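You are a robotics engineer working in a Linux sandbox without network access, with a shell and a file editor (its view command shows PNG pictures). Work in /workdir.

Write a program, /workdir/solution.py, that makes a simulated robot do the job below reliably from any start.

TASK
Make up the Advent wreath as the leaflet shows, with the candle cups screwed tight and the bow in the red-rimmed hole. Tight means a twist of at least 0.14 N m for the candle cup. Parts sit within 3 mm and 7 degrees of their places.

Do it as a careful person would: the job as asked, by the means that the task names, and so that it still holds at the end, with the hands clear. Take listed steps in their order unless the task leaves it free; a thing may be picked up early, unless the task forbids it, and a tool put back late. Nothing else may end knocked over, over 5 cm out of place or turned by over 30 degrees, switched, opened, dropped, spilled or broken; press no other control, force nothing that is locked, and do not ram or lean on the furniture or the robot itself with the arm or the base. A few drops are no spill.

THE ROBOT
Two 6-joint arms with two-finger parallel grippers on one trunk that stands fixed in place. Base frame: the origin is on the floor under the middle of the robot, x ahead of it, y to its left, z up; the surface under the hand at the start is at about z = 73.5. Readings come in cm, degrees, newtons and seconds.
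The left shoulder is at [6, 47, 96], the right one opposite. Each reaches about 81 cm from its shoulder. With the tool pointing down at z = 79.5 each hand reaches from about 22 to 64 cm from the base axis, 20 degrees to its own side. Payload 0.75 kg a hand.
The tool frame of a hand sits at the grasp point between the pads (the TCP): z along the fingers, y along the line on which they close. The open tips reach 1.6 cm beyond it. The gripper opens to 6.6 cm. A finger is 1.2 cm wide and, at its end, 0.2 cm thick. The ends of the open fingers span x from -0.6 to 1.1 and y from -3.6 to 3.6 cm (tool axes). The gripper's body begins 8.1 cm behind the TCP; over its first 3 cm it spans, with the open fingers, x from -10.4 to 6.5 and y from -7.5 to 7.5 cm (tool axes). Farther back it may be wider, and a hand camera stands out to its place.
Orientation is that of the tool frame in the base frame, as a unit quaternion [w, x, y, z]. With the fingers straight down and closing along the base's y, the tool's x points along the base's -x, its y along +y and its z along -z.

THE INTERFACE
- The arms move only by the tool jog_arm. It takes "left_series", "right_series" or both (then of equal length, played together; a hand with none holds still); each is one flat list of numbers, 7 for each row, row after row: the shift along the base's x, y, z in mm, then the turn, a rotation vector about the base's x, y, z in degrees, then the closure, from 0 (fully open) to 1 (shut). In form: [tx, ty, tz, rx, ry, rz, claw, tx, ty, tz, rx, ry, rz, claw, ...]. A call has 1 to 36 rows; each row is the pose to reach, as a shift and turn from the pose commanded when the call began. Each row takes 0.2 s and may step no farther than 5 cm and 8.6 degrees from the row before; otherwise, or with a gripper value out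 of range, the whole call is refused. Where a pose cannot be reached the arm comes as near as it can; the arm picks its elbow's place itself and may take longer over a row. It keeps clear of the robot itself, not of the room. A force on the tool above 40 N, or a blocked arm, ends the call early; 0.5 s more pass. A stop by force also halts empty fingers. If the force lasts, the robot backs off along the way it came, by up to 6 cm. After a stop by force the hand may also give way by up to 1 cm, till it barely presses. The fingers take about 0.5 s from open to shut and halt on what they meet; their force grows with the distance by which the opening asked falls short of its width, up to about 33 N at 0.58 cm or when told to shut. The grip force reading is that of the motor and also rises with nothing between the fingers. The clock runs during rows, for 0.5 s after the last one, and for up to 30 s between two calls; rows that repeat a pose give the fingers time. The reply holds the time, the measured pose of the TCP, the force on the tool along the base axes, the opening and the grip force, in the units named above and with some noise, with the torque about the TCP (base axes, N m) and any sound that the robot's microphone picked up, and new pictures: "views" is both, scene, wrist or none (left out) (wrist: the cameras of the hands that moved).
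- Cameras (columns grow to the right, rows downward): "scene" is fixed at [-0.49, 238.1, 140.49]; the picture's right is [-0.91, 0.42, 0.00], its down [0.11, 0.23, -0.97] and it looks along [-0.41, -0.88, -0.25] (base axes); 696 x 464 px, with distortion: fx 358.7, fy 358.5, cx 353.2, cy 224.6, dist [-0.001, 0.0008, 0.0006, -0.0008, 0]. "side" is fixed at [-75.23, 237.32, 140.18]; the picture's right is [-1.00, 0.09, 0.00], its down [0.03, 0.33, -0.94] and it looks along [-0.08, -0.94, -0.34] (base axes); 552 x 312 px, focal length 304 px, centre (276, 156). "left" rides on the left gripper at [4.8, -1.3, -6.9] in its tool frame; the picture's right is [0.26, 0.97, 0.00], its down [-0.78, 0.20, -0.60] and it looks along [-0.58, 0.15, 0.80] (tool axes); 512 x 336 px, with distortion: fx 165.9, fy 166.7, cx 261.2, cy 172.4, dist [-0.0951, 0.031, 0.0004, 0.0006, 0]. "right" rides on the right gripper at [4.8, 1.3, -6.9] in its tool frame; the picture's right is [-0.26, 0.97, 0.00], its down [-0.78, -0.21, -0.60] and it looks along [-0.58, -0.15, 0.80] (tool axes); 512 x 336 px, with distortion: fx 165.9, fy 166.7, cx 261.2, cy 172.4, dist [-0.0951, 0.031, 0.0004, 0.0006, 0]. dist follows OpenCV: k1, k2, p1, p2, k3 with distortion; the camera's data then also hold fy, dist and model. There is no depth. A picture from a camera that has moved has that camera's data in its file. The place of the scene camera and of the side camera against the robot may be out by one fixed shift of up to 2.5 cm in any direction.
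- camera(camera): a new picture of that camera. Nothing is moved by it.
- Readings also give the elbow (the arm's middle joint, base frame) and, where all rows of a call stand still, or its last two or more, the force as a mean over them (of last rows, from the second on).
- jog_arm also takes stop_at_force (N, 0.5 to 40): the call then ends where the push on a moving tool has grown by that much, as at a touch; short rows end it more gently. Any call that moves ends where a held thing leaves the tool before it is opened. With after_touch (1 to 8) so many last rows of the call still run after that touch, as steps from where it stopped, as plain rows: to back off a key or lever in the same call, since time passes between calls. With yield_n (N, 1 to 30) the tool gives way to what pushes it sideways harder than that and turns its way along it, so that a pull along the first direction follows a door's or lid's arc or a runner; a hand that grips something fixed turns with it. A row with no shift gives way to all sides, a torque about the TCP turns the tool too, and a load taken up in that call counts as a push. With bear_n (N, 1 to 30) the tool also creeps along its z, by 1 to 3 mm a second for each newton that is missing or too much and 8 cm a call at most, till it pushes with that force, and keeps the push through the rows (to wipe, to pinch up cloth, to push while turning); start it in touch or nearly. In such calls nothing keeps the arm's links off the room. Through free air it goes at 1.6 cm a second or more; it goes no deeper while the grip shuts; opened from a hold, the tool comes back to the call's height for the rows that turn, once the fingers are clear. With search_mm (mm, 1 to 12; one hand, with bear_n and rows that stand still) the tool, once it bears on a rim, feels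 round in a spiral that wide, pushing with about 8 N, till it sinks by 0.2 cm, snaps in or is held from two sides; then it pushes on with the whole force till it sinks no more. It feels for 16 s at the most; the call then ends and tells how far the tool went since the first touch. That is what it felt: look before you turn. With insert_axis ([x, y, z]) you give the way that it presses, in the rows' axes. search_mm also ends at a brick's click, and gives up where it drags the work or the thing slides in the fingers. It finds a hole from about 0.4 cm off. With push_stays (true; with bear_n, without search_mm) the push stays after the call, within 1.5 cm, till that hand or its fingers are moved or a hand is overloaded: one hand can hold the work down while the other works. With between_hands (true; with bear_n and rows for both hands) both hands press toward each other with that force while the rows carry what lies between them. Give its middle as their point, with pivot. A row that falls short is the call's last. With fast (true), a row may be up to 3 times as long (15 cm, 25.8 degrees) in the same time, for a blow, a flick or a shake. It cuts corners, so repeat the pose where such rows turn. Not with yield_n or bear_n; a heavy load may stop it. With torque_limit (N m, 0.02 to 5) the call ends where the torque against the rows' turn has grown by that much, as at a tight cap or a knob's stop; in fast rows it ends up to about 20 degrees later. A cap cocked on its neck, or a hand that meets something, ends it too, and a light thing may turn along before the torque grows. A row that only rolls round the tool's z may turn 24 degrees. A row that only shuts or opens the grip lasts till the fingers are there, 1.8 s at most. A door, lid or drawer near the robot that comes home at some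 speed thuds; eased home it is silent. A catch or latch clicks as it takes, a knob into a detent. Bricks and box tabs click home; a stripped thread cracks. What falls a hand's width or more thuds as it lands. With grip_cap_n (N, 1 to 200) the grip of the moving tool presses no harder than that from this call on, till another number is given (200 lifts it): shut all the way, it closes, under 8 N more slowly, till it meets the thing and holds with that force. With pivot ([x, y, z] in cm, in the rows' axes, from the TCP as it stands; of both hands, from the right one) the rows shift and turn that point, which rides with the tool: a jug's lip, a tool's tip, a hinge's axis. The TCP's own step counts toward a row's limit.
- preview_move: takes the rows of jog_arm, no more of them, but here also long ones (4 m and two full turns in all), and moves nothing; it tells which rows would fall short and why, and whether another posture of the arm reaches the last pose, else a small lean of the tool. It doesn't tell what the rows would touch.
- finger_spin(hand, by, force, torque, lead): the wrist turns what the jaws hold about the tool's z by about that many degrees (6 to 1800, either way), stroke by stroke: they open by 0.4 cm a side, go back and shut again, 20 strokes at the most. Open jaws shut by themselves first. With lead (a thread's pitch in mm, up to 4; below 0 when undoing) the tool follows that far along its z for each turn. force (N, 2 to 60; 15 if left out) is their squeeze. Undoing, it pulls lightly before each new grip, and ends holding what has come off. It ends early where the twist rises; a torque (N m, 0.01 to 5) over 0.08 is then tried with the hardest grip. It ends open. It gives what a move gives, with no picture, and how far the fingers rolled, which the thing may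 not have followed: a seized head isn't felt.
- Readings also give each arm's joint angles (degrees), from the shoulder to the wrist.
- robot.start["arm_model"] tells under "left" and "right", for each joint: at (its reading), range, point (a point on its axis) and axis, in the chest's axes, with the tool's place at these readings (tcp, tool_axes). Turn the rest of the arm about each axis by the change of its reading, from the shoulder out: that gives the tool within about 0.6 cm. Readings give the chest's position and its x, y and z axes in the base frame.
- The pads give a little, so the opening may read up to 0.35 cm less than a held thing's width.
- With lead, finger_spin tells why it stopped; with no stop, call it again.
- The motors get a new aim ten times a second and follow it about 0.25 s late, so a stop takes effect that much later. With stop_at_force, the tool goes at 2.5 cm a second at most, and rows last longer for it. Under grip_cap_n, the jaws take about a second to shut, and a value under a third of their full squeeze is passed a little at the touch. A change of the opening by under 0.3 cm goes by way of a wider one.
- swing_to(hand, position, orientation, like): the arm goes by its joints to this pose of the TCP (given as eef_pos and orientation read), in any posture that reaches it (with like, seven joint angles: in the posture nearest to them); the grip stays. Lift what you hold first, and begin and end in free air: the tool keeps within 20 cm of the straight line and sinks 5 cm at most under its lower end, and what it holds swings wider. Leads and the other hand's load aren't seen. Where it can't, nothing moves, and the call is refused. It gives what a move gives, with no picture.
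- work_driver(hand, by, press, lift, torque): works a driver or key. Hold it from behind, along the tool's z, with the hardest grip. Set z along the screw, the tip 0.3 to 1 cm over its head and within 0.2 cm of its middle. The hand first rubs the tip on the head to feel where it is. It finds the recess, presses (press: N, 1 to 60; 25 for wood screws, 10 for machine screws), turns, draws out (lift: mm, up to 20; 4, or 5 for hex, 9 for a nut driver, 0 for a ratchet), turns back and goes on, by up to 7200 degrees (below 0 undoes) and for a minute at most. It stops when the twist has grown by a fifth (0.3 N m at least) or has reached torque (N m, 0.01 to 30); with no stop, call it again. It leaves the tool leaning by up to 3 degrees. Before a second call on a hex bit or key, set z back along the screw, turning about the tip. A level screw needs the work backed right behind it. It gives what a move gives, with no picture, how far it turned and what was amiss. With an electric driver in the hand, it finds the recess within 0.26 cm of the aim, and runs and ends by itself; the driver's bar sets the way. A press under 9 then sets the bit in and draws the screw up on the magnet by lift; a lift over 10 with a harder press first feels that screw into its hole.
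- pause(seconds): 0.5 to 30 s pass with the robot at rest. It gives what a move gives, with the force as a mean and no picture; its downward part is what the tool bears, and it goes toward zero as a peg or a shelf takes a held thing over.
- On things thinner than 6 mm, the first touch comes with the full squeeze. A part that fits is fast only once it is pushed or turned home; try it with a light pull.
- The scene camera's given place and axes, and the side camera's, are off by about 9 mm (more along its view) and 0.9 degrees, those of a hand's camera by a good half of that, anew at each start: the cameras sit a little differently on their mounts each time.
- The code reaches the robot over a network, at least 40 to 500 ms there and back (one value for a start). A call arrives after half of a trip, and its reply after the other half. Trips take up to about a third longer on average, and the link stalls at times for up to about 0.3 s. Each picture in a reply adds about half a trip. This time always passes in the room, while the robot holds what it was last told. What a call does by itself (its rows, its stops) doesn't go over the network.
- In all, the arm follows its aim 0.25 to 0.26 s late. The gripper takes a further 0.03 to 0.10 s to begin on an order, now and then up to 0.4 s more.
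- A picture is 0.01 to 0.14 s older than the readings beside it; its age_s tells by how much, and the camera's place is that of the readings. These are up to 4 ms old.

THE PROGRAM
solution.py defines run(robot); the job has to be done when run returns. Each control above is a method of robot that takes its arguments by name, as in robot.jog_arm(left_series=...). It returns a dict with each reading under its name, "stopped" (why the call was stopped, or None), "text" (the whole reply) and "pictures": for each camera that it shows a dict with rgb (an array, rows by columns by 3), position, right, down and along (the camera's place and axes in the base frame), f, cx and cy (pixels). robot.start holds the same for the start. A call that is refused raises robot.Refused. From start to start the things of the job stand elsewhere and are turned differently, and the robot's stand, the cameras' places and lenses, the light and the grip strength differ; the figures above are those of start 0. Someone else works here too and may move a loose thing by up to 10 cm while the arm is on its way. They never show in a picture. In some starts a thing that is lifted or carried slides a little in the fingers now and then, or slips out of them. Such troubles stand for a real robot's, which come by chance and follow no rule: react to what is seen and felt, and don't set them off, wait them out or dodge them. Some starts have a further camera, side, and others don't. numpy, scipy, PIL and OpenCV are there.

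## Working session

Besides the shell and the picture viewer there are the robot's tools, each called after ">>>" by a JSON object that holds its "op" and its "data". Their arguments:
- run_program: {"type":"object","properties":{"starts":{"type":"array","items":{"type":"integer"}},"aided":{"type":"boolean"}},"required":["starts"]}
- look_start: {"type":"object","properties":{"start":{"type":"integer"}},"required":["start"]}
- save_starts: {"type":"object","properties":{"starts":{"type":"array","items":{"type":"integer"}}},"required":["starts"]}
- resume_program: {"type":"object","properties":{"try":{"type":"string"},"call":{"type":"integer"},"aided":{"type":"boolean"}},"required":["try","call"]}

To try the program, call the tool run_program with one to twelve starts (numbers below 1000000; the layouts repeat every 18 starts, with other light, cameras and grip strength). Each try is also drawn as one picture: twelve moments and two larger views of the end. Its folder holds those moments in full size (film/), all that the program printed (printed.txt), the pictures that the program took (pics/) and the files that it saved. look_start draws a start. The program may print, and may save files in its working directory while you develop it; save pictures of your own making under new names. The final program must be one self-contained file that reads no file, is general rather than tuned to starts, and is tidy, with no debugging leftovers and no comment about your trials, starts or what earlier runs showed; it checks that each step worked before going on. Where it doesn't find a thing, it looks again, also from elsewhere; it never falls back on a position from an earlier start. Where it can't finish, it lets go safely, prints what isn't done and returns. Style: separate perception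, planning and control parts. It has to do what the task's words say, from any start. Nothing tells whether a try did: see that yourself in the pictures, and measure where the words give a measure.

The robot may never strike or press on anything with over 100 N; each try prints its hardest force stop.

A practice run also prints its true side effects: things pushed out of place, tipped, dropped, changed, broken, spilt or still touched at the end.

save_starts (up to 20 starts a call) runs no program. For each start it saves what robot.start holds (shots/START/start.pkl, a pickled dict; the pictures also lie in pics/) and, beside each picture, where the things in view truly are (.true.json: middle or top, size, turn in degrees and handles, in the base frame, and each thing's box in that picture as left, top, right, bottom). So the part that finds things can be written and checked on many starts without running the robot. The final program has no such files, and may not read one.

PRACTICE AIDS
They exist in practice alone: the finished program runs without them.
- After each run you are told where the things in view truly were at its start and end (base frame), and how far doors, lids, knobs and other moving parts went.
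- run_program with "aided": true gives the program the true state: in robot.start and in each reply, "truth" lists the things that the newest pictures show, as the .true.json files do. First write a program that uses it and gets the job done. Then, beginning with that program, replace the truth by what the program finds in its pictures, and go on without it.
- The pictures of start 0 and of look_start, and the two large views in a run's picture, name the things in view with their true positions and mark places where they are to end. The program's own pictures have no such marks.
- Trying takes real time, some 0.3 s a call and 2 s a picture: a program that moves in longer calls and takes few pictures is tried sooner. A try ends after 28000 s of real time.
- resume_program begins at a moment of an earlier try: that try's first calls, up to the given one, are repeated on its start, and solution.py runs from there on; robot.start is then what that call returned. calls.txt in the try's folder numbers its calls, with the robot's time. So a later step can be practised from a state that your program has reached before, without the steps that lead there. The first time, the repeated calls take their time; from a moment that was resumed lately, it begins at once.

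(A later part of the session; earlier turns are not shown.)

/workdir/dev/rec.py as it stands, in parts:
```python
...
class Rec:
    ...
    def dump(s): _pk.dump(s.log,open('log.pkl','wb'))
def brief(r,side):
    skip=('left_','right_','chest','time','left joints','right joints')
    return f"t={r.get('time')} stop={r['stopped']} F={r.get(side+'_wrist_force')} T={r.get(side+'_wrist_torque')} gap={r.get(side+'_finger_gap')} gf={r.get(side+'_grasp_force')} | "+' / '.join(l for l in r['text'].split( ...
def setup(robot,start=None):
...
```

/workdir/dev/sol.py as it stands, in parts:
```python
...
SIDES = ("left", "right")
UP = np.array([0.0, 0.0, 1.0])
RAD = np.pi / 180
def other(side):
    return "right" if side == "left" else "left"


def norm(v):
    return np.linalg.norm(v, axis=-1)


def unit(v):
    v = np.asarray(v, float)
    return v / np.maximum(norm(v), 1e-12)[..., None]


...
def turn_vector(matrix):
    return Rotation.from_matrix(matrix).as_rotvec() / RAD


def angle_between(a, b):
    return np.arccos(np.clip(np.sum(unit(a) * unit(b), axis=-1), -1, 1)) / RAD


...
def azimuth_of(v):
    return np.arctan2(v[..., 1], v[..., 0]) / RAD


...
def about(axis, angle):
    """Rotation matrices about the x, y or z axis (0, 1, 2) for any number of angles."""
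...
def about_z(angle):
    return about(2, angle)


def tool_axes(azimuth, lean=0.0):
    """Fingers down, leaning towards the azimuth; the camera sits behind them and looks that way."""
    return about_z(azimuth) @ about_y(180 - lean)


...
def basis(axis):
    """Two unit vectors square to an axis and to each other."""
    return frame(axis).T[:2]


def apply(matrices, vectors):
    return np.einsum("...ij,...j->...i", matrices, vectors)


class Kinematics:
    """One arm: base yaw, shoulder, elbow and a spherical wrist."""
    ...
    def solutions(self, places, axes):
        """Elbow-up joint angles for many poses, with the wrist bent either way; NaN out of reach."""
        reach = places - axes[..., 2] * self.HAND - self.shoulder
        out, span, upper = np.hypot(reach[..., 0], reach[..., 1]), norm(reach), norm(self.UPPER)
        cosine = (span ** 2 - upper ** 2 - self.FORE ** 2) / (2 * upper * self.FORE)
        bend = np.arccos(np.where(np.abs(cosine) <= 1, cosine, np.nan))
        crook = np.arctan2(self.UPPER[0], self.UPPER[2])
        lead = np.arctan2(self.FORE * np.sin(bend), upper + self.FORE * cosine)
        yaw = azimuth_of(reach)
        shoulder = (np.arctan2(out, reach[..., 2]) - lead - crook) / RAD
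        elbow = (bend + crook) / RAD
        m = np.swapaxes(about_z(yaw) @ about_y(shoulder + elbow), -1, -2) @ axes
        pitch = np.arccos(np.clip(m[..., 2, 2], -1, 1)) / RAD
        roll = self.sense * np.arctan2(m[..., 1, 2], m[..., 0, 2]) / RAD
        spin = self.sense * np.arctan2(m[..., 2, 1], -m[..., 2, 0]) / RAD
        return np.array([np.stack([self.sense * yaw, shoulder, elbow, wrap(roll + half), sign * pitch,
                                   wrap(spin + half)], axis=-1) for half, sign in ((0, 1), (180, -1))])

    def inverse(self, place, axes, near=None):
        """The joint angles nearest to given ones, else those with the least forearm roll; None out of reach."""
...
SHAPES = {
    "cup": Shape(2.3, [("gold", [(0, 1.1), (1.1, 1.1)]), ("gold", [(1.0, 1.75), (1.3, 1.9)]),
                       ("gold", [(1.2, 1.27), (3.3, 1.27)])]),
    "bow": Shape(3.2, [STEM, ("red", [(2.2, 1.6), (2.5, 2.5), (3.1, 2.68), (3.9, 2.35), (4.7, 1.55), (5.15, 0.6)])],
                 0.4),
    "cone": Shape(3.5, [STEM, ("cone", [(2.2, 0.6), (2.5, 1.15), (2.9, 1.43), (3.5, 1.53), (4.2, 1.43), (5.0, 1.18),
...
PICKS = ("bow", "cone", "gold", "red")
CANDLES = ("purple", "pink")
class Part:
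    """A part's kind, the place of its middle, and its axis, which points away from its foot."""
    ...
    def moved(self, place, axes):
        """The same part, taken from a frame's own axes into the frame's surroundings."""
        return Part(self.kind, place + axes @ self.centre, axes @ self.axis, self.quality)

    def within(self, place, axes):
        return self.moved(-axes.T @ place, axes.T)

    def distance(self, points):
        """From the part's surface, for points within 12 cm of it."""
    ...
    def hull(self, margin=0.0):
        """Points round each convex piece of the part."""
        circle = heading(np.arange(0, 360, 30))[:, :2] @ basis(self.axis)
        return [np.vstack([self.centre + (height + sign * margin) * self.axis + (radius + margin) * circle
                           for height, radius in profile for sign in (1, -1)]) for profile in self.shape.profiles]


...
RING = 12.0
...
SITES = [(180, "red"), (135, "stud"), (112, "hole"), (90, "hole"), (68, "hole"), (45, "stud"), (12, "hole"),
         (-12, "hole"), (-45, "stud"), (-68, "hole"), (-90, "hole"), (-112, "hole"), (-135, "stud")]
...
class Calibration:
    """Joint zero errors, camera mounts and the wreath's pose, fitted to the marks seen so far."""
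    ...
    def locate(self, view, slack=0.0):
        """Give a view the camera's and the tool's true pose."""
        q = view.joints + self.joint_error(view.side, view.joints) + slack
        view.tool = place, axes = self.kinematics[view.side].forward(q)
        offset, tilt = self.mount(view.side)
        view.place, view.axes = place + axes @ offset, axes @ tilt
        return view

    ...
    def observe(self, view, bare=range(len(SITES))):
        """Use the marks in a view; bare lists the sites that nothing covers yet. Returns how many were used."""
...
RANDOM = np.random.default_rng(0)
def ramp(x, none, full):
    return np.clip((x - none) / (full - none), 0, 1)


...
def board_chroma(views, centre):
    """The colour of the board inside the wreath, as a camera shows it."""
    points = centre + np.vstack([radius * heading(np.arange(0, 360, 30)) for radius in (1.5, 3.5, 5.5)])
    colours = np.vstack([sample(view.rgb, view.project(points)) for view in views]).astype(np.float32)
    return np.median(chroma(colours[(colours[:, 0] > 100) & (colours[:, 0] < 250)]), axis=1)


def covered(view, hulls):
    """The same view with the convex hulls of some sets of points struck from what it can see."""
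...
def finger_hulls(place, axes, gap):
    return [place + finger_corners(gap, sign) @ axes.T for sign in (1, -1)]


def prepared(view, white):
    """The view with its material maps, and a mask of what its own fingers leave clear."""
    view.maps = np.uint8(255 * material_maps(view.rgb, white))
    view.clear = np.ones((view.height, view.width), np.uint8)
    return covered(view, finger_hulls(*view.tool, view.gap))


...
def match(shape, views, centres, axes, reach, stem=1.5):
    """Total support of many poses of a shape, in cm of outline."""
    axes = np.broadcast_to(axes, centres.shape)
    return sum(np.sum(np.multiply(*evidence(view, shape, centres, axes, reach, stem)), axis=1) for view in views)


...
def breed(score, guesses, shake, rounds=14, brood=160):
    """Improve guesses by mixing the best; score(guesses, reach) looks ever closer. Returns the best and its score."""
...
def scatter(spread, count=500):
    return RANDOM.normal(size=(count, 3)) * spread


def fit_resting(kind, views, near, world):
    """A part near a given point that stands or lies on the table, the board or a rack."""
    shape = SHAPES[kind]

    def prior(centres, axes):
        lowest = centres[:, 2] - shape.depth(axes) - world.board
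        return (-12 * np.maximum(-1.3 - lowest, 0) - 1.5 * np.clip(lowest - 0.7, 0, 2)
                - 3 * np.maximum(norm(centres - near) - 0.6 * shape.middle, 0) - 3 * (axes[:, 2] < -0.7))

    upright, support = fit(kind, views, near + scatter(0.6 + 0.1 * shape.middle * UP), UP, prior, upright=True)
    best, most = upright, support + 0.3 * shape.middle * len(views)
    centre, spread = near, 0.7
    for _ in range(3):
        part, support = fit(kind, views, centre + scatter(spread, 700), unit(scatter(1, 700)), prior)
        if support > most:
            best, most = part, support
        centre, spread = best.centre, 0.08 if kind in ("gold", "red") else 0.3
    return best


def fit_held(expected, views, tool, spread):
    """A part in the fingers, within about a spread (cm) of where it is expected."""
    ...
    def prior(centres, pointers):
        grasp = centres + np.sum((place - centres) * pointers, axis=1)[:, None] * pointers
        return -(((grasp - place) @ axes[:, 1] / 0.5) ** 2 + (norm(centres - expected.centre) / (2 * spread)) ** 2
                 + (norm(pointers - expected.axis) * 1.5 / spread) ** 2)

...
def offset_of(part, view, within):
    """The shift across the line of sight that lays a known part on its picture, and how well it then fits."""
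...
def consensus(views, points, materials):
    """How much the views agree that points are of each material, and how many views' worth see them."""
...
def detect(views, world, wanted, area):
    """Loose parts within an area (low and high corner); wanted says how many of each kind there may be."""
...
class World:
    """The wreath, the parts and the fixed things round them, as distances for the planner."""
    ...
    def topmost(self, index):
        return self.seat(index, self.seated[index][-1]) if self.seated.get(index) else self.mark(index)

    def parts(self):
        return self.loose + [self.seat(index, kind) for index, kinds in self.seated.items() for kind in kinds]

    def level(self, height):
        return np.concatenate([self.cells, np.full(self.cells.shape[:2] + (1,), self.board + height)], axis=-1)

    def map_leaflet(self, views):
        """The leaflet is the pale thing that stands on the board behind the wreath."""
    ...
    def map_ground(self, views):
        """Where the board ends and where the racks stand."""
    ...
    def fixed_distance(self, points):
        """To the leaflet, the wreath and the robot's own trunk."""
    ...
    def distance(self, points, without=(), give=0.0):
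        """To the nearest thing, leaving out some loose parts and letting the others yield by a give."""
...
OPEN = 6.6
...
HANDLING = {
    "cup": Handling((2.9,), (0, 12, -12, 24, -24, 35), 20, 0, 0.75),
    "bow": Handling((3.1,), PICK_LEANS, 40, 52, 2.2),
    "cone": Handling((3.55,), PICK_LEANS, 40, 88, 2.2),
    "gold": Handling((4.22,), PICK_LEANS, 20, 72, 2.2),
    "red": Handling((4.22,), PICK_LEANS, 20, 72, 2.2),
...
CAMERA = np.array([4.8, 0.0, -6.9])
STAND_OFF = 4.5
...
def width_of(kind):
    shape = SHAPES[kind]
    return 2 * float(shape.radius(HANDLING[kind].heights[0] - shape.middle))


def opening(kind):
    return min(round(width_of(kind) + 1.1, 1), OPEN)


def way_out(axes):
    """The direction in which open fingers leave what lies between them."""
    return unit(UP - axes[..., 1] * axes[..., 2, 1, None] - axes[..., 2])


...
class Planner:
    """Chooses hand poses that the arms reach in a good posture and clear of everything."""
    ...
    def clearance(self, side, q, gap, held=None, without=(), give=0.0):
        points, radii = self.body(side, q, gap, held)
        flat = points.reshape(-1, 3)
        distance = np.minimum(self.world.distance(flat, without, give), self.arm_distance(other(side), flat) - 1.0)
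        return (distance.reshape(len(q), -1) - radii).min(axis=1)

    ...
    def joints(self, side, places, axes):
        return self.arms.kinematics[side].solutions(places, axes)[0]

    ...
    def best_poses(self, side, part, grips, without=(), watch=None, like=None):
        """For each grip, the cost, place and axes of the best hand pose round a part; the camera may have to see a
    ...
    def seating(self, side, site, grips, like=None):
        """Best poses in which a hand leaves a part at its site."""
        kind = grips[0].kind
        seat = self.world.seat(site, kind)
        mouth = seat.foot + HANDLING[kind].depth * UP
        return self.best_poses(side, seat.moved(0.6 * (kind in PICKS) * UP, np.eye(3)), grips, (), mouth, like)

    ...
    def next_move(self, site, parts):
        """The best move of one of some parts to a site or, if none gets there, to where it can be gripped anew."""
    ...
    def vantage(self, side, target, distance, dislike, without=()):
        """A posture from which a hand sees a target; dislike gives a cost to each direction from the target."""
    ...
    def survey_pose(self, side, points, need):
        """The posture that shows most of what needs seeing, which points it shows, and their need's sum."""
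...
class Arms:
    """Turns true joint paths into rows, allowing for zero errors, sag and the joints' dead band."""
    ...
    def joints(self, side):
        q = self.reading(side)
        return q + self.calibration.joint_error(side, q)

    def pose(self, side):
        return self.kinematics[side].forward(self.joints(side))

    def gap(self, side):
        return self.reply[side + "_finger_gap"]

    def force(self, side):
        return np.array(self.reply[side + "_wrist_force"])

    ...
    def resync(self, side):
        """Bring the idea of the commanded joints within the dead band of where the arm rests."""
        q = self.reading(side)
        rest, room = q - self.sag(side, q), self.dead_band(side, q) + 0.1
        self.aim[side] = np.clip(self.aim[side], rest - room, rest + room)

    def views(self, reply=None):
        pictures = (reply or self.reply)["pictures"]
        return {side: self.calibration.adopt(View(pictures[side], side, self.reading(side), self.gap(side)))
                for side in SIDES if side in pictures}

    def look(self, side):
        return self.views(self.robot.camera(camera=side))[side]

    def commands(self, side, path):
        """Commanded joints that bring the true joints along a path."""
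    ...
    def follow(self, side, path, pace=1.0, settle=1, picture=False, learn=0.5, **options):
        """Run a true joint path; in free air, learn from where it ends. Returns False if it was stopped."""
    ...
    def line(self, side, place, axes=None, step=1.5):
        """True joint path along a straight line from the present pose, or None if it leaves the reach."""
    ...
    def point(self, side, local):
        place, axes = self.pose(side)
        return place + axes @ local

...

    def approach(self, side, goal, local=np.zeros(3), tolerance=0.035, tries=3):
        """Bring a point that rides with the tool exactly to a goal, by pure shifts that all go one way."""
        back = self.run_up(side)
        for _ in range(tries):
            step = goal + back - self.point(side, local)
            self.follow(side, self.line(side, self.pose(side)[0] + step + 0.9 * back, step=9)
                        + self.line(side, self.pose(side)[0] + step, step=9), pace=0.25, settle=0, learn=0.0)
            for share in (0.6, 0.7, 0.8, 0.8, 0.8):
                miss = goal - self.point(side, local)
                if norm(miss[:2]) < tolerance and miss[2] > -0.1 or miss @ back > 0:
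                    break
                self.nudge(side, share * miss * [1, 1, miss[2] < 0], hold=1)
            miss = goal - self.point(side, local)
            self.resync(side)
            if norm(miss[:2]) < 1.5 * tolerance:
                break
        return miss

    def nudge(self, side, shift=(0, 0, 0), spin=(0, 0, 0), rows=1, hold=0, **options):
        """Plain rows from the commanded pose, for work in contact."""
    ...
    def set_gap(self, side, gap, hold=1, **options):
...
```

```bash
cd /workdir; python3 - <<'E'
p='src/40_perception.py'; s=open(p).read()
old=s[s.index('    def prior(centres, axes):\n        lowest'):s.index('    best, most = upright')]
new='''    def prior(centres, axes):
        lowest = centres[:, 2] - shape.depth(axes) - world.board
        floating = np.where(axes[:, 2] > 0.9, 5 * len(views) * np.maximum(lowest - 0.5, 0), 1.5 * np.clip(lowest - 0.7, 0, 2))
        return (-12 * np.maximum(-1.3 - lowest, 0) - floating - 3 * (axes[:, 2] < -0.7)
                - 3 * np.maximum(norm(centres - near) - 0.6 * shape.middle, 0))

    upright, support = fit(kind, views, np.r_[near[:2], world.board + shape.middle] + scatter(0.6), UP, prior, True)
'''
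s=s.replace(old,new)
s+='''

def fit_wreath(views, world, slide, twist):
    """The shift and turn of the wreath, within given bounds, that lay its marks and parts on the views."""
    groups = collections.defaultdict(list)
    for index in range(len(SITES)):
        groups[world.topmost(index).kind].append(world.topmost(index).centre - world.centre)

    def score(guesses, reach):
        total = -np.sum((guesses / [slide, slide, RING * twist * RAD]) ** 2, axis=1)
        for kind, offsets in groups.items():
            centres = world.centre + apply(about_z(guesses[:, 2, None] / RING / RAD), offsets) + guesses[:, None] * [1, 1, 0]
            support = match(SHAPES[kind], views, centres.reshape(-1, 3), UP, reach) / SHAPES[kind].width
            total += support.reshape(len(guesses), -1).sum(axis=1)
        return total

    guesses = RANDOM.uniform(-1, 1, (700, 3)) * [slide, slide, RING * twist * RAD]
    x, y, arc = breed(score, guesses, 1.0, rounds=8, brood=60)[0]
    return np.array([x, y, 0]), arc / RING / RAD


def ring_centre(views, world):
    """Where the green ring lies, however far it was moved."""
    (green,), weight = consensus(views, world.level(2.0), ["green"])
    radius = np.hypot(*np.mgrid[-70:71, -70:71]) * world.CELL
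    band = np.float32(np.abs(radius - RING) < 2.7) - 0.7 * np.float32(np.abs(np.abs(radius - RING) - 4.2) < 1)
    fit = cv2.filter2D(np.float32(green), -1, band, borderType=cv2.BORDER_CONSTANT)
    return np.r_[world.cells[np.unravel_index(fit.argmax(), fit.shape)], world.centre[2]]
'''
open(p,'w').write(s)

p='src/60_control.py'; s=open(p).read()
s=s.replace('''    def look(self, side):
        return self.views(self.robot.camera(camera=side))[side]

''','''    def look(self, sides):
        """Pictures from some hands, once they stand still."""
        still = {side + "_series": 2 * ([0.0] * 6 + [self.claw[side]]) for side in sides}
        self.reply = self.robot.jog_arm(**still, views="wrist")
        return self.views()

''')
s=s.replace('''    def views(self, reply=None):
        pictures = (reply or self.reply)["pictures"]
''','''    def views(self):
        pictures = self.reply["pictures"]
''')
s+='''
    def slide(self, side, shift, pace=0.4, **options):
        """Shift the tool along a straight line. Returns False if it can't or was stopped."""
        path = self.line(side, self.pose(side)[0] + shift)
        return path is not None and self.follow(side, path, pace, **options)

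    def lower(self, side, local, depth, lag):
        """Go down in small steps till a point has sunk by a depth or trails its command by a lag. Returns how far."""
        start, asked, sunk = self.point(side, local)[2], 0.0, 0.0
        while sunk < depth and asked - sunk < lag:
            self.nudge(side, -0.25 * UP, rows=2)
            asked, sunk = asked + 0.25, start - self.point(side, local)[2]
            trace("      lower", asked, round(sunk, 2), self.point(side, local), self.force(side), self.gap(side))  # dev
        return sunk
'''
open(p,'w').write(s)
E
cat > src/70_task.py <<'E'


# ======================================================================
# The job
# ======================================================================

TABLE = 73.5
# The leaflet's steps in their order, as sites and the parts that go there; far sites come before near ones.
STEPS = [(8, "cup"), (5, "cup"), (12, "cup"), (1, "cup"), (0, "bow"),
         (9, "cone"), (11, "cone"), (4, "cone"), (2, "cone"), (7, "gold"), (6, "gold"), (10, "red"), (3, "red"),
         (8, "purple"), (5, "purple"), (12, "pink"), (1, "purple")]
KIT = collections.Counter(kind for _, kind in STEPS)
OUTWARD = {"left": 1, "right": -1}


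class Trouble(Exception):
    """Something went otherwise than planned, and the step has to begin afresh."""


class Job:
    def __init__(self, robot):
        self.kinematics = {side: Kinematics(robot.start, side) for side in SIDES}
        self.calibration = Calibration(self.kinematics, TABLE)
        self.arms = Arms(robot, self.kinematics, self.calibration)
        self.troubles = Trouble, robot.Refused
        self.homes = {side: self.kinematics[side].inverse([28, 36 * OUTWARD[side], TABLE + 29], tool_axes(0))
                      for side in SIDES}
        self.world = self.planner = None
        self.white = {}

    # ---- Getting about

    def travel(self, side, goal, picture=False):
        """Go to a posture round whatever is in the way."""
        route = self.planner.route(side, goal)
        if route is None:
            raise Trouble("no way to move the %s arm" % side)
        pace = 1.0 if self.arms.held[side] is None else 0.7
        for leg, posture in enumerate(route, 1):
            last = leg == len(route)
            if not self.arms.follow(side, [posture], pace, settle=2 * last, picture=picture and last):
                raise Trouble(self.arms.reply["stopped"])
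        trace("    travel", side, len(route), goal.round(), (self.arms.joints(side) - goal).round(1))  # dev
        if np.abs(self.arms.joints(side) - goal).max() > 6:
            raise Trouble("the %s arm fell short" % side)
        self.check_grip(side)

    def reach(self, side, place, axes, picture=False):
        goal = self.planner.joints(side, place, axes)
        if np.isnan(goal).any():
            raise Trouble("out of reach")
        self.travel(side, goal, picture)

    def slide(self, side, shift, pace=0.4, **options):
        if not self.arms.slide(side, shift, pace, **options):
            raise Trouble(self.arms.reply["stopped"] or "out of reach")
        self.check_grip(side)

    def park(self, side):
        if np.abs(self.arms.joints(side) - self.homes[side]).max() > 5:
            self.travel(side, self.homes[side])

    def check_grip(self, side):
        held = self.arms.held[side]
        if held is not None and self.arms.gap(side) < 0.55 * width_of(held.kind):
            raise Trouble("the %s slipped out" % held.kind)

    # ---- Looking

    def seen(self, views):
        """Views with their material maps, and with the other hand's fingers masked."""
        return {side: covered(prepared(view, self.white[side]),
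                              finger_hulls(*self.arms.pose(other(side)), self.arms.gap(other(side))))
                for side, view in views.items()}

    def look_from(self, side, posture):
        if posture is None:
            raise Trouble("nowhere to look from")
        self.arms.claw[side] = 0.9
        self.travel(side, posture, picture=True)
        return self.seen(self.arms.views())[side]

    def calibrate(self):
        """Find the wreath, and learn each arm's errors by looking at its marks from many sides."""
        arms, calibration = self.arms, self.calibration
        views = list(arms.views().values())
        for view in views:
            calibration.observe(view)

        def glance(side, place, axes):
            posture = self.kinematics[side].inverse(place, axes)
            if posture is not None and arms.follow(side, [posture], settle=2, picture=True):
                views.append(arms.views()[side])
                calibration.observe(views[-1])

        for side, out in OUTWARD.items():
            arms.follow(other(side), [self.homes[other(side)]])
            arms.claw[side] = 0.6
            for x, y, azimuth in itertools.product((34, 40), (5, -8, 18), (0, -50)):
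                if not calibration.found:
                    glance(side, [x, out * y, TABLE + 30], tool_axes(out * azimuth))
            for x, y, z, azimuth, lean, roll in (
                    (-5, 8, 20.5, 0, 0, 0), (-5, 8, 18.5, -110, 0, 0), (-7, 3, 15.5, 45, 0, 0), (-10, 4, 12.5, -30, 20, 0),
                    (-2, -1, 14.5, -50, 28, 0), (-6, 14, 16.5, 0, 0, -25), (-12, 14, 17.5, 0, 0, 18)):
                if calibration.found:
                    glance(side, calibration.values[:3] + [x, out * y, z],
                           about_z(out * azimuth) @ about(0, out * roll) @ tool_axes(0, lean))
        arms.follow("right", [self.homes["right"]])
        if not calibration.found:
            raise Trouble("the wreath is not to be seen")
        self.world = World(calibration)
        self.planner = Planner(arms, self.world)
        middle = self.world.centre - World.RIM * UP
        self.white = {side: board_chroma([view for view in views if view.side == side], middle) for side in SIDES}
        return [prepared(calibration.locate(view), self.white[view.side]) for view in views]

    def scan(self, centre=None, radius=0.0):
        """Views that together show the whole table, or what lies round a centre, from at least two sides."""
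        world = self.world
        points = world.level(1.0)[::14, ::14].reshape(-1, 3)
        reaches = np.array([norm((points - self.kinematics[side].shoulder)[:, :2]) for side in SIDES])
        wanted = (reaches.min(axis=0) < 74) & (world.fixed_distance(points + 4 * UP) > 0)
        if centre is not None:
            wanted &= norm((points - centre)[:, :2]) < radius
        views = []
        for index, side in enumerate(SIDES):
            mine = points[wanted & (reaches.argmin(axis=0) == index)]
            need = np.full(len(mine), 2.6)
            self.park(other(side))
            for _ in range(12):
                if need.sum() < max(0.15 * len(mine), 8):
                    break
                posture, shown, gain = self.planner.survey_pose(side, mine, need)
                if gain < 4:
                    break
                views.append(self.look_from(side, posture))
                need = np.maximum(need - shown, 0)
        return views

    def missing(self):
        known = self.world.parts() + [held for held in self.arms.held.values() if held is not None]
        return KIT - collections.Counter(part.kind for part in known)

    def survey(self, views):
        views = views + self.scan()
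        self.world.map_leaflet(views)
        self.world.loose = detect(views, self.world, KIT, self.world.area)
        self.world.map_ground(views)
        trace("survey", len(views), self.missing(), keep=(views, copy.deepcopy(self.world)))  # dev

    def search(self, centre=None, radius=14.0):
        """Look for the parts that aren't accounted for, round a centre or everywhere."""
        views = self.scan(centre, radius)
        if views:
            self.world.loose += detect(views, self.world, self.missing(), self.world.area)
        trace("search", centre, len(views), self.missing(), keep=(views, copy.deepcopy(self.world)))  # dev

    def inspect(self, side, part):
        """A part's pose from two close views."""
        views = []

        def dislike(sights):
            apart = sum(4 * ramp(angle_between(sights, view.place - part.centre), 60, 15) for view in views)
            return apart + ((angle_between(sights, UP) - (55 if part.kind in CANDLES else 35)) / 18) ** 2

        self.park(other(side))
        for _ in range(2):
            views.append(self.look_from(side, self.planner.vantage(side, part.centre, 13 + part.shape.middle, dislike, (part,))))
        found = fit_resting(part.kind, views, part.centre, self.world)
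        trace("  inspect", part.kind, found.centre, found.centre - part.centre, round(found.tilt), round(found.quality, 2), keep=(views, found))  # dev
        self.world.loose.remove(part)
        if found.quality < 0.28 or any(rival.distance(found.centre) < 0 for rival in self.world.parts()):
            self.search(part.centre)
            raise Trouble("the %s is no longer there" % part.kind)
        self.world.loose.append(found)
        return found

    def find_wreath(self):
        """Measure anew where the wreath lies."""
        world = self.world
        views = self.scan(world.centre, 20)
        world.centre = ring_centre(views, world)
        for slide, twist in ((0.6, 30), (0.6, 4)):
            shift, turned = fit_wreath(views, world, slide, twist)
            world.centre, world.yaw = world.centre + shift, world.yaw + turned
        trace("  wreath", world.centre, world.yaw)  # dev

    # ---- Taking and leaving parts

    def take(self, site, kind):
        """Pick up a part for a site. Returns the move that it was gripped for."""
        arms, world = self.arms, self.world
        if not any(part.kind == kind for part in world.loose):
            self.search()
        move = self.plan(site, [part for part in world.loose if part.kind == kind])
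        move = self.plan(site, [self.inspect(move.side, move.part)])
        side, part, (place, axes) = move.side, move.part, move.pose
        trace("  move", side, round(move.cost, 1), move.grip.centre, move.grip.axis, move.goal and move.goal.centre)  # dev
        self.park(other(side))
        arms.claw[side] = 1 - opening(kind) / OPEN
        self.reach(side, place + STAND_OFF * way_out(axes), axes, picture=True)
        view = self.seen(arms.views())[side]
        shift, fits = offset_of(part, view, 0.7)
        trace("  pregrasp", shift, round(fits, 2), keep=([view], part.moved(shift, np.eye(3))))  # dev
        if fits < 0.15:
            raise Trouble("the %s has moved" % kind)
        place = place + shift * [1, 1, 0.5]
        for back in (1.8, 0.0):
            self.slide(side, place + back * way_out(axes) - arms.pose(side)[0], 0.3, learn=0.8 * (back > 0))
        trace("  at", arms.pose(side)[0] - place, arms.force(side))  # dev
        arms.set_gap(side, 0, hold=3, grip_cap_n=HANDLING[kind].squeeze)
        trace("  gap", arms.gap(side), arms.reply[side + "_grasp_force"])  # dev
        if not 0.7 < arms.gap(side) / width_of(kind) < 1.2:
            raise Trouble("the fingers missed the %s" % kind)
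        world.loose.remove(part)
        arms.held[side] = move.grip
        self.slide(side, 5 * UP, 0.25)
        return move

    def plan(self, site, parts):
        for self.planner.leeway in (0.15, 0.5, 1.0):
            move = self.planner.next_move(site, parts) if parts else None
            if move is not None:
                return move
        raise Trouble("no part within reach")

    def let_go(self, side):
        """Open the fingers and draw them away."""
        arms = self.arms
        arms.set_gap(side, min(arms.gap(side) + 1.2, OPEN), hold=2)
        arms.held[side] = None
        arms.resync(side)
        self.slide(side, STAND_OFF * way_out(arms.pose(side)[1]), 0.3)

    def put_down(self, side, rest):
        """Set the held part on the board."""
        arms, world = self.arms, self.world
        tool = arms.pose(side)
        views = list(self.seen(arms.look([side])).values())
        found = fit_held(arms.held[side].moved(*tool), views, tool, 0.6)
        trace("  in hand", found.within(*tool).centre - arms.held[side].centre, angle_between(found.within(*tool).axis, arms.held[side].axis), round(found.quality, 2), keep=(views, found))  # dev
        if found.quality > 0.3 and found.kind in PICKS:
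            arms.held[side] = found.within(*tool)
        held = arms.held[side]
        for lift in (0.0, 0.4, 0.8, 1.5):
            (cost,), (place,), (axes,) = self.planner.best_poses(side, rest.moved(lift * UP, np.eye(3)), [held])
            if np.isfinite(cost):
                break
        else:
            raise Trouble("no way to put the %s down" % held.kind)
        self.reach(side, place + 4 * UP, axes)
        self.slide(side, place + 0.9 * UP - arms.pose(side)[0], 0.3, learn=0)
        arms.lower(side, np.zeros(3), 2.2 + lift, 0.3)
        part = held.moved(*arms.pose(side))
        world.loose.append(Part(part.kind, np.r_[part.centre[:2], rest.centre[2]], rest.axis))
        self.let_go(side)

    # ---- Fitting parts to the wreath

    def sightings(self, side, site, part):
        """Both hands' views, lined up on a site, and how far the site lies from where it was thought to be."""
        views = self.seen(self.arms.look(SIDES))
        own, far = views[side], views[other(side)]
        target = self.world.topmost(site)
        shifts, fits = zip(*(offset_of(target, covered(view, part.hull(0.12)), 1.0) for view in (own, far)))
        trace("    site", shifts[0], shifts[1], np.round(fits, 2), keep=([own, far], target, part, shifts, self.arms.pose(side)))  # dev
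        if min(fits) < 0.2:
            return None, None
        sight, far_sight = (unit(target.centre - view.place) for view in (own, far))
        across = np.vstack([basis(far_sight), UP])
        offset = shifts[0] + sight * np.linalg.lstsq(
            across @ sight[:, None], across @ (shifts[1] - shifts[0]) - [0, 0, shifts[1][2]], rcond=None)[0]
        far.place = far.place + basis(far_sight).T @ basis(far_sight) @ (offset - shifts[1])
        return [own, far], offset

    def measure(self, side, site, spread):
        """Measure the held part against its site. Returns the site's offset, as this hand's readings have it."""
        arms = self.arms
        expected = arms.held[side].moved(*arms.pose(side))
        views, offset = self.sightings(side, site, expected)
        if views is None:
            raise Trouble("the site is not where it was")
        found = fit_held(expected, views, views[0].tool, spread)
        trace("    held", "foot", found.foot - expected.foot, "tilt", round(found.tilt, 1), "q", round(found.quality, 2), "offset", offset, keep=(views, found))  # dev
        if found.quality < 0.2:
            raise Trouble("the %s sits askew in the fingers" % found.kind)
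        arms.held[side] = found.within(*views[0].tool)
        return offset

    def hover(self, side, site, offset, like=None):
        """Bring the held part upright over its site, where its own camera sees both."""
        held = self.arms.held[side]
        (cost,), _, (axes,) = self.planner.seating(side, site, [held], like)
        if not np.isfinite(cost):
            raise Trouble("the %s can't be put in as it is held" % held.kind)
        foot = self.mouth(site, held.kind) + offset + 1.8 * UP
        if held.kind == "cup":
            foot += 2.0 * unit((held.foot - CAMERA) @ axes.T * [1, 1, 0])
        self.reach(side, foot - axes @ held.foot, axes)

    def mouth(self, site, kind):
        return self.world.seat(site, kind).foot + HANDLING[kind].depth * UP

    def watch(self, side, site):
        """Post the other hand where it sees the site and the held part's foot from a second side."""
        arms = self.arms
        target = self.mouth(site, arms.held[side].kind) + 0.5 * UP
        place, axes = arms.pose(side)
        own = azimuth_of(place + axes @ CAMERA - target)

        def dislike(sights):
            return ((angle_between(sights, UP) - 58) / 11) ** 2 + 4 * np.cos((azimuth_of(sights) - own) * RAD) ** 2

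        posture = self.planner.vantage(other(side), target, 14, dislike)
        if posture is None:
            raise Trouble("nowhere to watch from")
        arms.claw[other(side)] = 0.9
        self.travel(other(side), posture)

    def seat(self, side, site):
        """Put the held part into its site and let go of it."""
        arms = self.arms
        kind = arms.held[side].kind
        self.hover(side, site, 0)
        self.watch(side, site)
        offset, spread, close = 0, 0.8, False
        for attempt in range(12):
            offset = self.measure(side, site, spread)
            spread, held = 0.4, arms.held[side]
            mouth = self.mouth(site, kind) + offset
            if held.moved(*arms.pose(side)).tilt > 3.5:
                self.hover(side, site, offset, arms.pose(side)[1])
                close = False
                continue
            miss = mouth - arms.point(side, held.foot)
            trace("    miss", miss)  # dev
            if not close or norm(miss[:2]) > 0.04:
                trace("    approach", arms.approach(side, mouth + 0.55 * UP, held.foot))  # dev
            if not close and kind != "cup":
                close = True
                continue
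            if self.enter(side, mouth, held):
                break
            self.slide(side, 1.0 * UP, 0.2, learn=0)
            close = False
        else:
            raise Trouble("the %s won't go in" % kind)
        if kind == "cup":
            self.screw(side, mouth)
        self.let_go(side)
        return self.confirm(side, site, kind)

    def enter(self, side, mouth, held):
        """Lower a part that hovers over its mouth; False if it stands on the rim."""
        arms = self.arms
        depth = HANDLING[held.kind].depth
        above = arms.point(side, held.foot)[2] - mouth[2]
        if held.kind == "cup":
            trace("    cup sunk", arms.lower(side, held.foot, above + depth, 0.45) - above)  # dev
            return True
        if arms.lower(side, held.foot, above + 0.45, 0.33) < above + 0.45:
            return False
        arms.lower(side, held.foot, arms.point(side, held.foot)[2] - mouth[2] + depth, 0.6)
        return True

    def screw(self, side, mouth):
        pass

    def confirm(self, side, site, kind):
        """Look whether a part sits in its place."""
        seat = self.world.seat(site, kind)
        views = list(self.seen(self.arms.look(SIDES)).values())
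        found, _ = fit(kind, views, seat.centre + scatter(0.4), unit(UP + scatter(0.15)),
                       lambda centres, axes: -norm(centres - seat.centre) ** 2)
        trace("  confirm", found.centre - seat.centre, round(found.tilt, 1), round(found.quality, 2), keep=(views, found))  # dev
        self.world.seated.setdefault(site, []).append(kind)
        return True

    def recover(self):
        """After trouble: bring both arms to a known state, with nothing in the fingers."""
        arms = self.arms
        for side in SIDES:
            arms.resync(side)
            place = arms.pose(side)[0]
            if arms.claw[side] == 1 or place[2] < self.world.board + 8:
                arms.set_gap(side, min(arms.gap(side) + 1.2, OPEN), hold=2)
                arms.slide(side, STAND_OFF * way_out(arms.pose(side)[1]), 0.3)
            arms.held[side] = None

    def fill(self, site, kind):
        for _ in range(5):
            try:
                trace("STEP", site, kind)  # dev
                move = self.take(site, kind)
                if move.goal is not None:
                    self.put_down(move.side, move.goal)
                elif self.seat(move.side, site):
                    return True
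            except self.troubles as trouble:
                trace("  TROUBLE", trouble)  # dev
                self.recover()
        return False

    def make_up(self):
        self.survey(self.calibrate())
        for site, kind in STEPS:
            self.fill(site, kind)


def run(robot):
    Job(robot).make_up()
E
cat > dev/build.py <<'E'
import sys,glob,re
src=''.join(open(f).read() for f in sorted(glob.glob('/workdir/src/*.py')))
open('/workdir/dev/sol.py','w').write(src+'\ndef trace(*a,**k): pass\n')
if sys.argv[1:]:
    out=src+'\n'+''.join(open('/workdir/dev/'+f).read() for f in sys.argv[1:])
else:
    out=''.join(l for l in src.splitlines(True) if not l.rstrip().endswith('# dev'))
open('/workdir/solution.py','w').write(out)
E
cat > dev/tr.py <<'E'

import pickle as _pk, traceback as _tb, time as _time
np.set_printoptions(precision=2,suppress=True,linewidth=220)
_LOG=open('dev.log','w'); _KEEP=open('keep.pkl','wb'); _R=[None]; _N=[0]
def _plain(x):
    if isinstance(x,View):
        d={k:v for k,v in x.__dict__.items() if k not in('maps','rgb','clear')}; d['png']=cv2.imencode('.png',x.rgb)[1]; d['clearpng']=cv2.imencode('.png',x.clear)[1]; return ('View',d)
    if isinstance(x,Part): return ('Part',(x.kind,x.centre,x.axis,x.quality))
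    if isinstance(x,World): return ('World',{k:_plain(v) for k,v in x.__dict__.items() if k!='cells'})
    if isinstance(x,(list,tuple)): return [_plain(v) for v in x]
    return x
def trace(*a,keep=None):
    tag=''
    if keep is not None:
        tag='#%d'%_N[0]; _N[0]+=1; _pk.dump((a[0].strip(),_plain(keep),_R[0].job.white,_R[0].truth),_KEEP); _KEEP.flush()
    print('[%d]'%_R[0].n,*[('%.2f'%x if isinstance(x,float) else x) for x in a],tag,file=_LOG,flush=True)
class Rec:
    def __init__(s,robot):
        s._r=robot; s.start=robot.start; s.Refused=robot.Refused; s.n=0; s.truth=None; s.pics=0; s.log=open('calls.pkl','wb')
    def __getattr__(s,n):
        f=getattr(s._r,n)
        def g(**kw):
            s.n+=1; r=f(**kw); s.pics+=len(r.get('pictures') or ())
            if r.get('pictures') and r.get('truth'): s.truth=r['truth']
            _pk.dump((s.n,n,kw,{k:v for k,v in r.items() if k not in('pictures','truth')}),s.log)
            if r.get('stopped') or 'sound' in r['text'] or 'short' in r['text']: trace('      !!',' / '.join(l for l in r['text'].split('\n') if not l.startswith(('left_','right_','chest','time')))[:300])
            return r
        return g
def true_of(name,near):
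    T=_R[0].truth or []; T=T['things'] if isinstance(T,dict) else T
    t=[x for x in T if name in x['name']]
    if not t: return None
    x=min(t,key=lambda x:norm(np.array(x['centre'])-near)); return x['centre'],x['yaw'],x['tilt']
def exp(job): job.make_up()
def run(robot):
    _R[0]=robot=Rec(robot); t0=_time.time()
    try:
        robot.job=job=Job(robot); exp(job)
    except Exception: trace(_tb.format_exc()); print(_tb.format_exc()[-200:])
    trace('END calls',robot.n,'pics',robot.pics,'wall',round(_time.time()-t0),'cpu',round(_time.process_time())); robot.log.close()
E
cat > dev/x1.py <<'E'
def _screw(self,side,mouth):
    arms=self.arms; kin=self.kinematics[side]
    def st(tag):
        arms.look([other(side)]); trace('    ',tag,arms.pose(side)[0]-mouth,arms.force(side),arms.reply[side+'_wrist_torque'],true_of('cup',mouth),true_of('ring',mouth))
    st('start'); place,axes=arms.pose(side); q0=arms.joints(side)
    def path(a0,a1,dz0,dz1):
        return [kin.inverse(mouth+about_z(a)@(place-mouth)+dz*UP,about_z(a)@axes,q0) for a,dz in zip(np.linspace(a0,a1,9)[1:],np.linspace(dz0,dz1,9)[1:])]
    ok=[a for a in range(-90,91,15) if (lambda q:np.isfinite(self.planner.posture(side,q)) and abs(q[5]-q0[5])<150 and self.planner.clearance(side,q[None],3.8)[0]>-0.3)(self.planner.joints(side,mouth+about_z(a)@(place-mouth),about_z(a)@axes))]
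    lo,hi=min(ok),max(ok); trace('    range',lo,hi); at=0; z=0
    for k in range(12):
        if at>lo:
            done=arms.follow(side,path(at,lo,z-0.2,z-0.3),pace=0.8,settle=0,learn=0,torque_limit=0.2)
            now=turn_vector(arms.pose(side)[1]@axes.T)[2]; st('turned %d %s'%(now-at,done)); at=now; z=arms.pose(side)[0][2]-place[2]
            if not done and k>0: break
        arms.set_gap(side,3.8,hold=1); arms.resync(side)
        arms.follow(side,path(at,hi,z,z+0.05),settle=0,learn=0); at=hi
        arms.set_gap(side,0,hold=2)
Job.screw=_screw
def exp(job):
    job.survey(job.calibrate())
    for site,kind in [(1,'cup'),(5,'cup'),(0,'bow'),(9,'cone')]: job.fill(site,kind)
E
cd dev; python3 build.py tr.py x1.py; python3 -c "import sol"
```

```text
(no output)
```

>>> {"op": "run_program", "data": {"starts": [3], "aided": true}}

```text
start 3: the program ran to its end; ended at 944 s after 503 calls; force stops 0; side effects: none; picture: runs/020_start3/film.png
truly, at the start (base frame, cm): pink candle middle [53.6, 26.2, 81.2], turned -90.0 degrees; purple candle middle [53.6, 37.4, 81.2], turned -90.0 degrees; purple candle middle [53.6, 31.8, 81.2], turned -90.0 degrees; purple candle middle [53.6, 20.6, 81.2], turned -90.0 degrees; pine cone pick middle [39.0, -19.5, 75.9], turned -108.0 degrees; pine cone pick middle [46.5, -52.7, 75.0], turned -175.0 degrees; red bauble pick middle [49.6, -29.9, 76.0], turned -111.0 degrees; red bauble pick middle [59.7, -30.4, 75.6], turned 102.0 degrees; gold bauble pick middle [50.1, -24.3, 75.6], turned 93.0 degrees; gold bauble pick middle [40.9, -34.4, 76.4], turned -128.0 degrees; bow pick middle [35.4, -31.7, 76.2], turned -62.0 degrees; candle cup middle [28.2, 22.4, 76.0], turned 119.0 degrees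; candle cup middle [40.4, 45.7, 75.3], turned -152.0 degrees; candle cup middle [47.3, 25.1, 76.0], turned -149.0 degrees; candle cup middle [54.7, 45.6, 75.3], turned -157.0 degrees; fir ring middle [41.1, 0.0, 76.3], turned -90.0 degrees
truly, at the end (base frame, cm): pink candle middle [53.6, 26.2, 81.2], turned -90.0 degrees; purple candle middle [53.6, 37.4, 81.2], turned -90.0 degrees; purple candle middle [53.6, 31.8, 81.2], turned -90.0 degrees; purple candle middle [53.6, 20.6, 81.2], turned -90.0 degrees; pine cone pick middle [39.0, -19.5, 75.9], turned -108.0 degrees; pine cone pick middle [45.5, -10.6, 78.4], turned -59.0 degrees; red bauble pick middle [49.6, -29.9, 76.0], turned -110.0 degrees; red bauble pick middle [59.7, -30.4, 75.6], turned 102.0 degrees; gold bauble pick middle [50.1, -24.3, 75.6], turned 94.0 degrees; gold bauble pick middle [40.9, -34.4, 76.4], turned -129.0 degrees; bow pick middle [29.6, 1.3, 77.8], turned -47.0 degrees; candle cup middle [42.1, 7.0, 76.2], turned 166.0 degrees; candle cup middle [40.4, 45.7, 75.3], turned -152.0 degrees; candle cup middle [47.3, 25.1, 76.0], turned -149.0 degrees; candle cup middle [50.5, 8.7, 79.3], turned -47.0 degrees; fir ring middle [41.6, 0.7, 76.3], turned -93.0 degrees
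```

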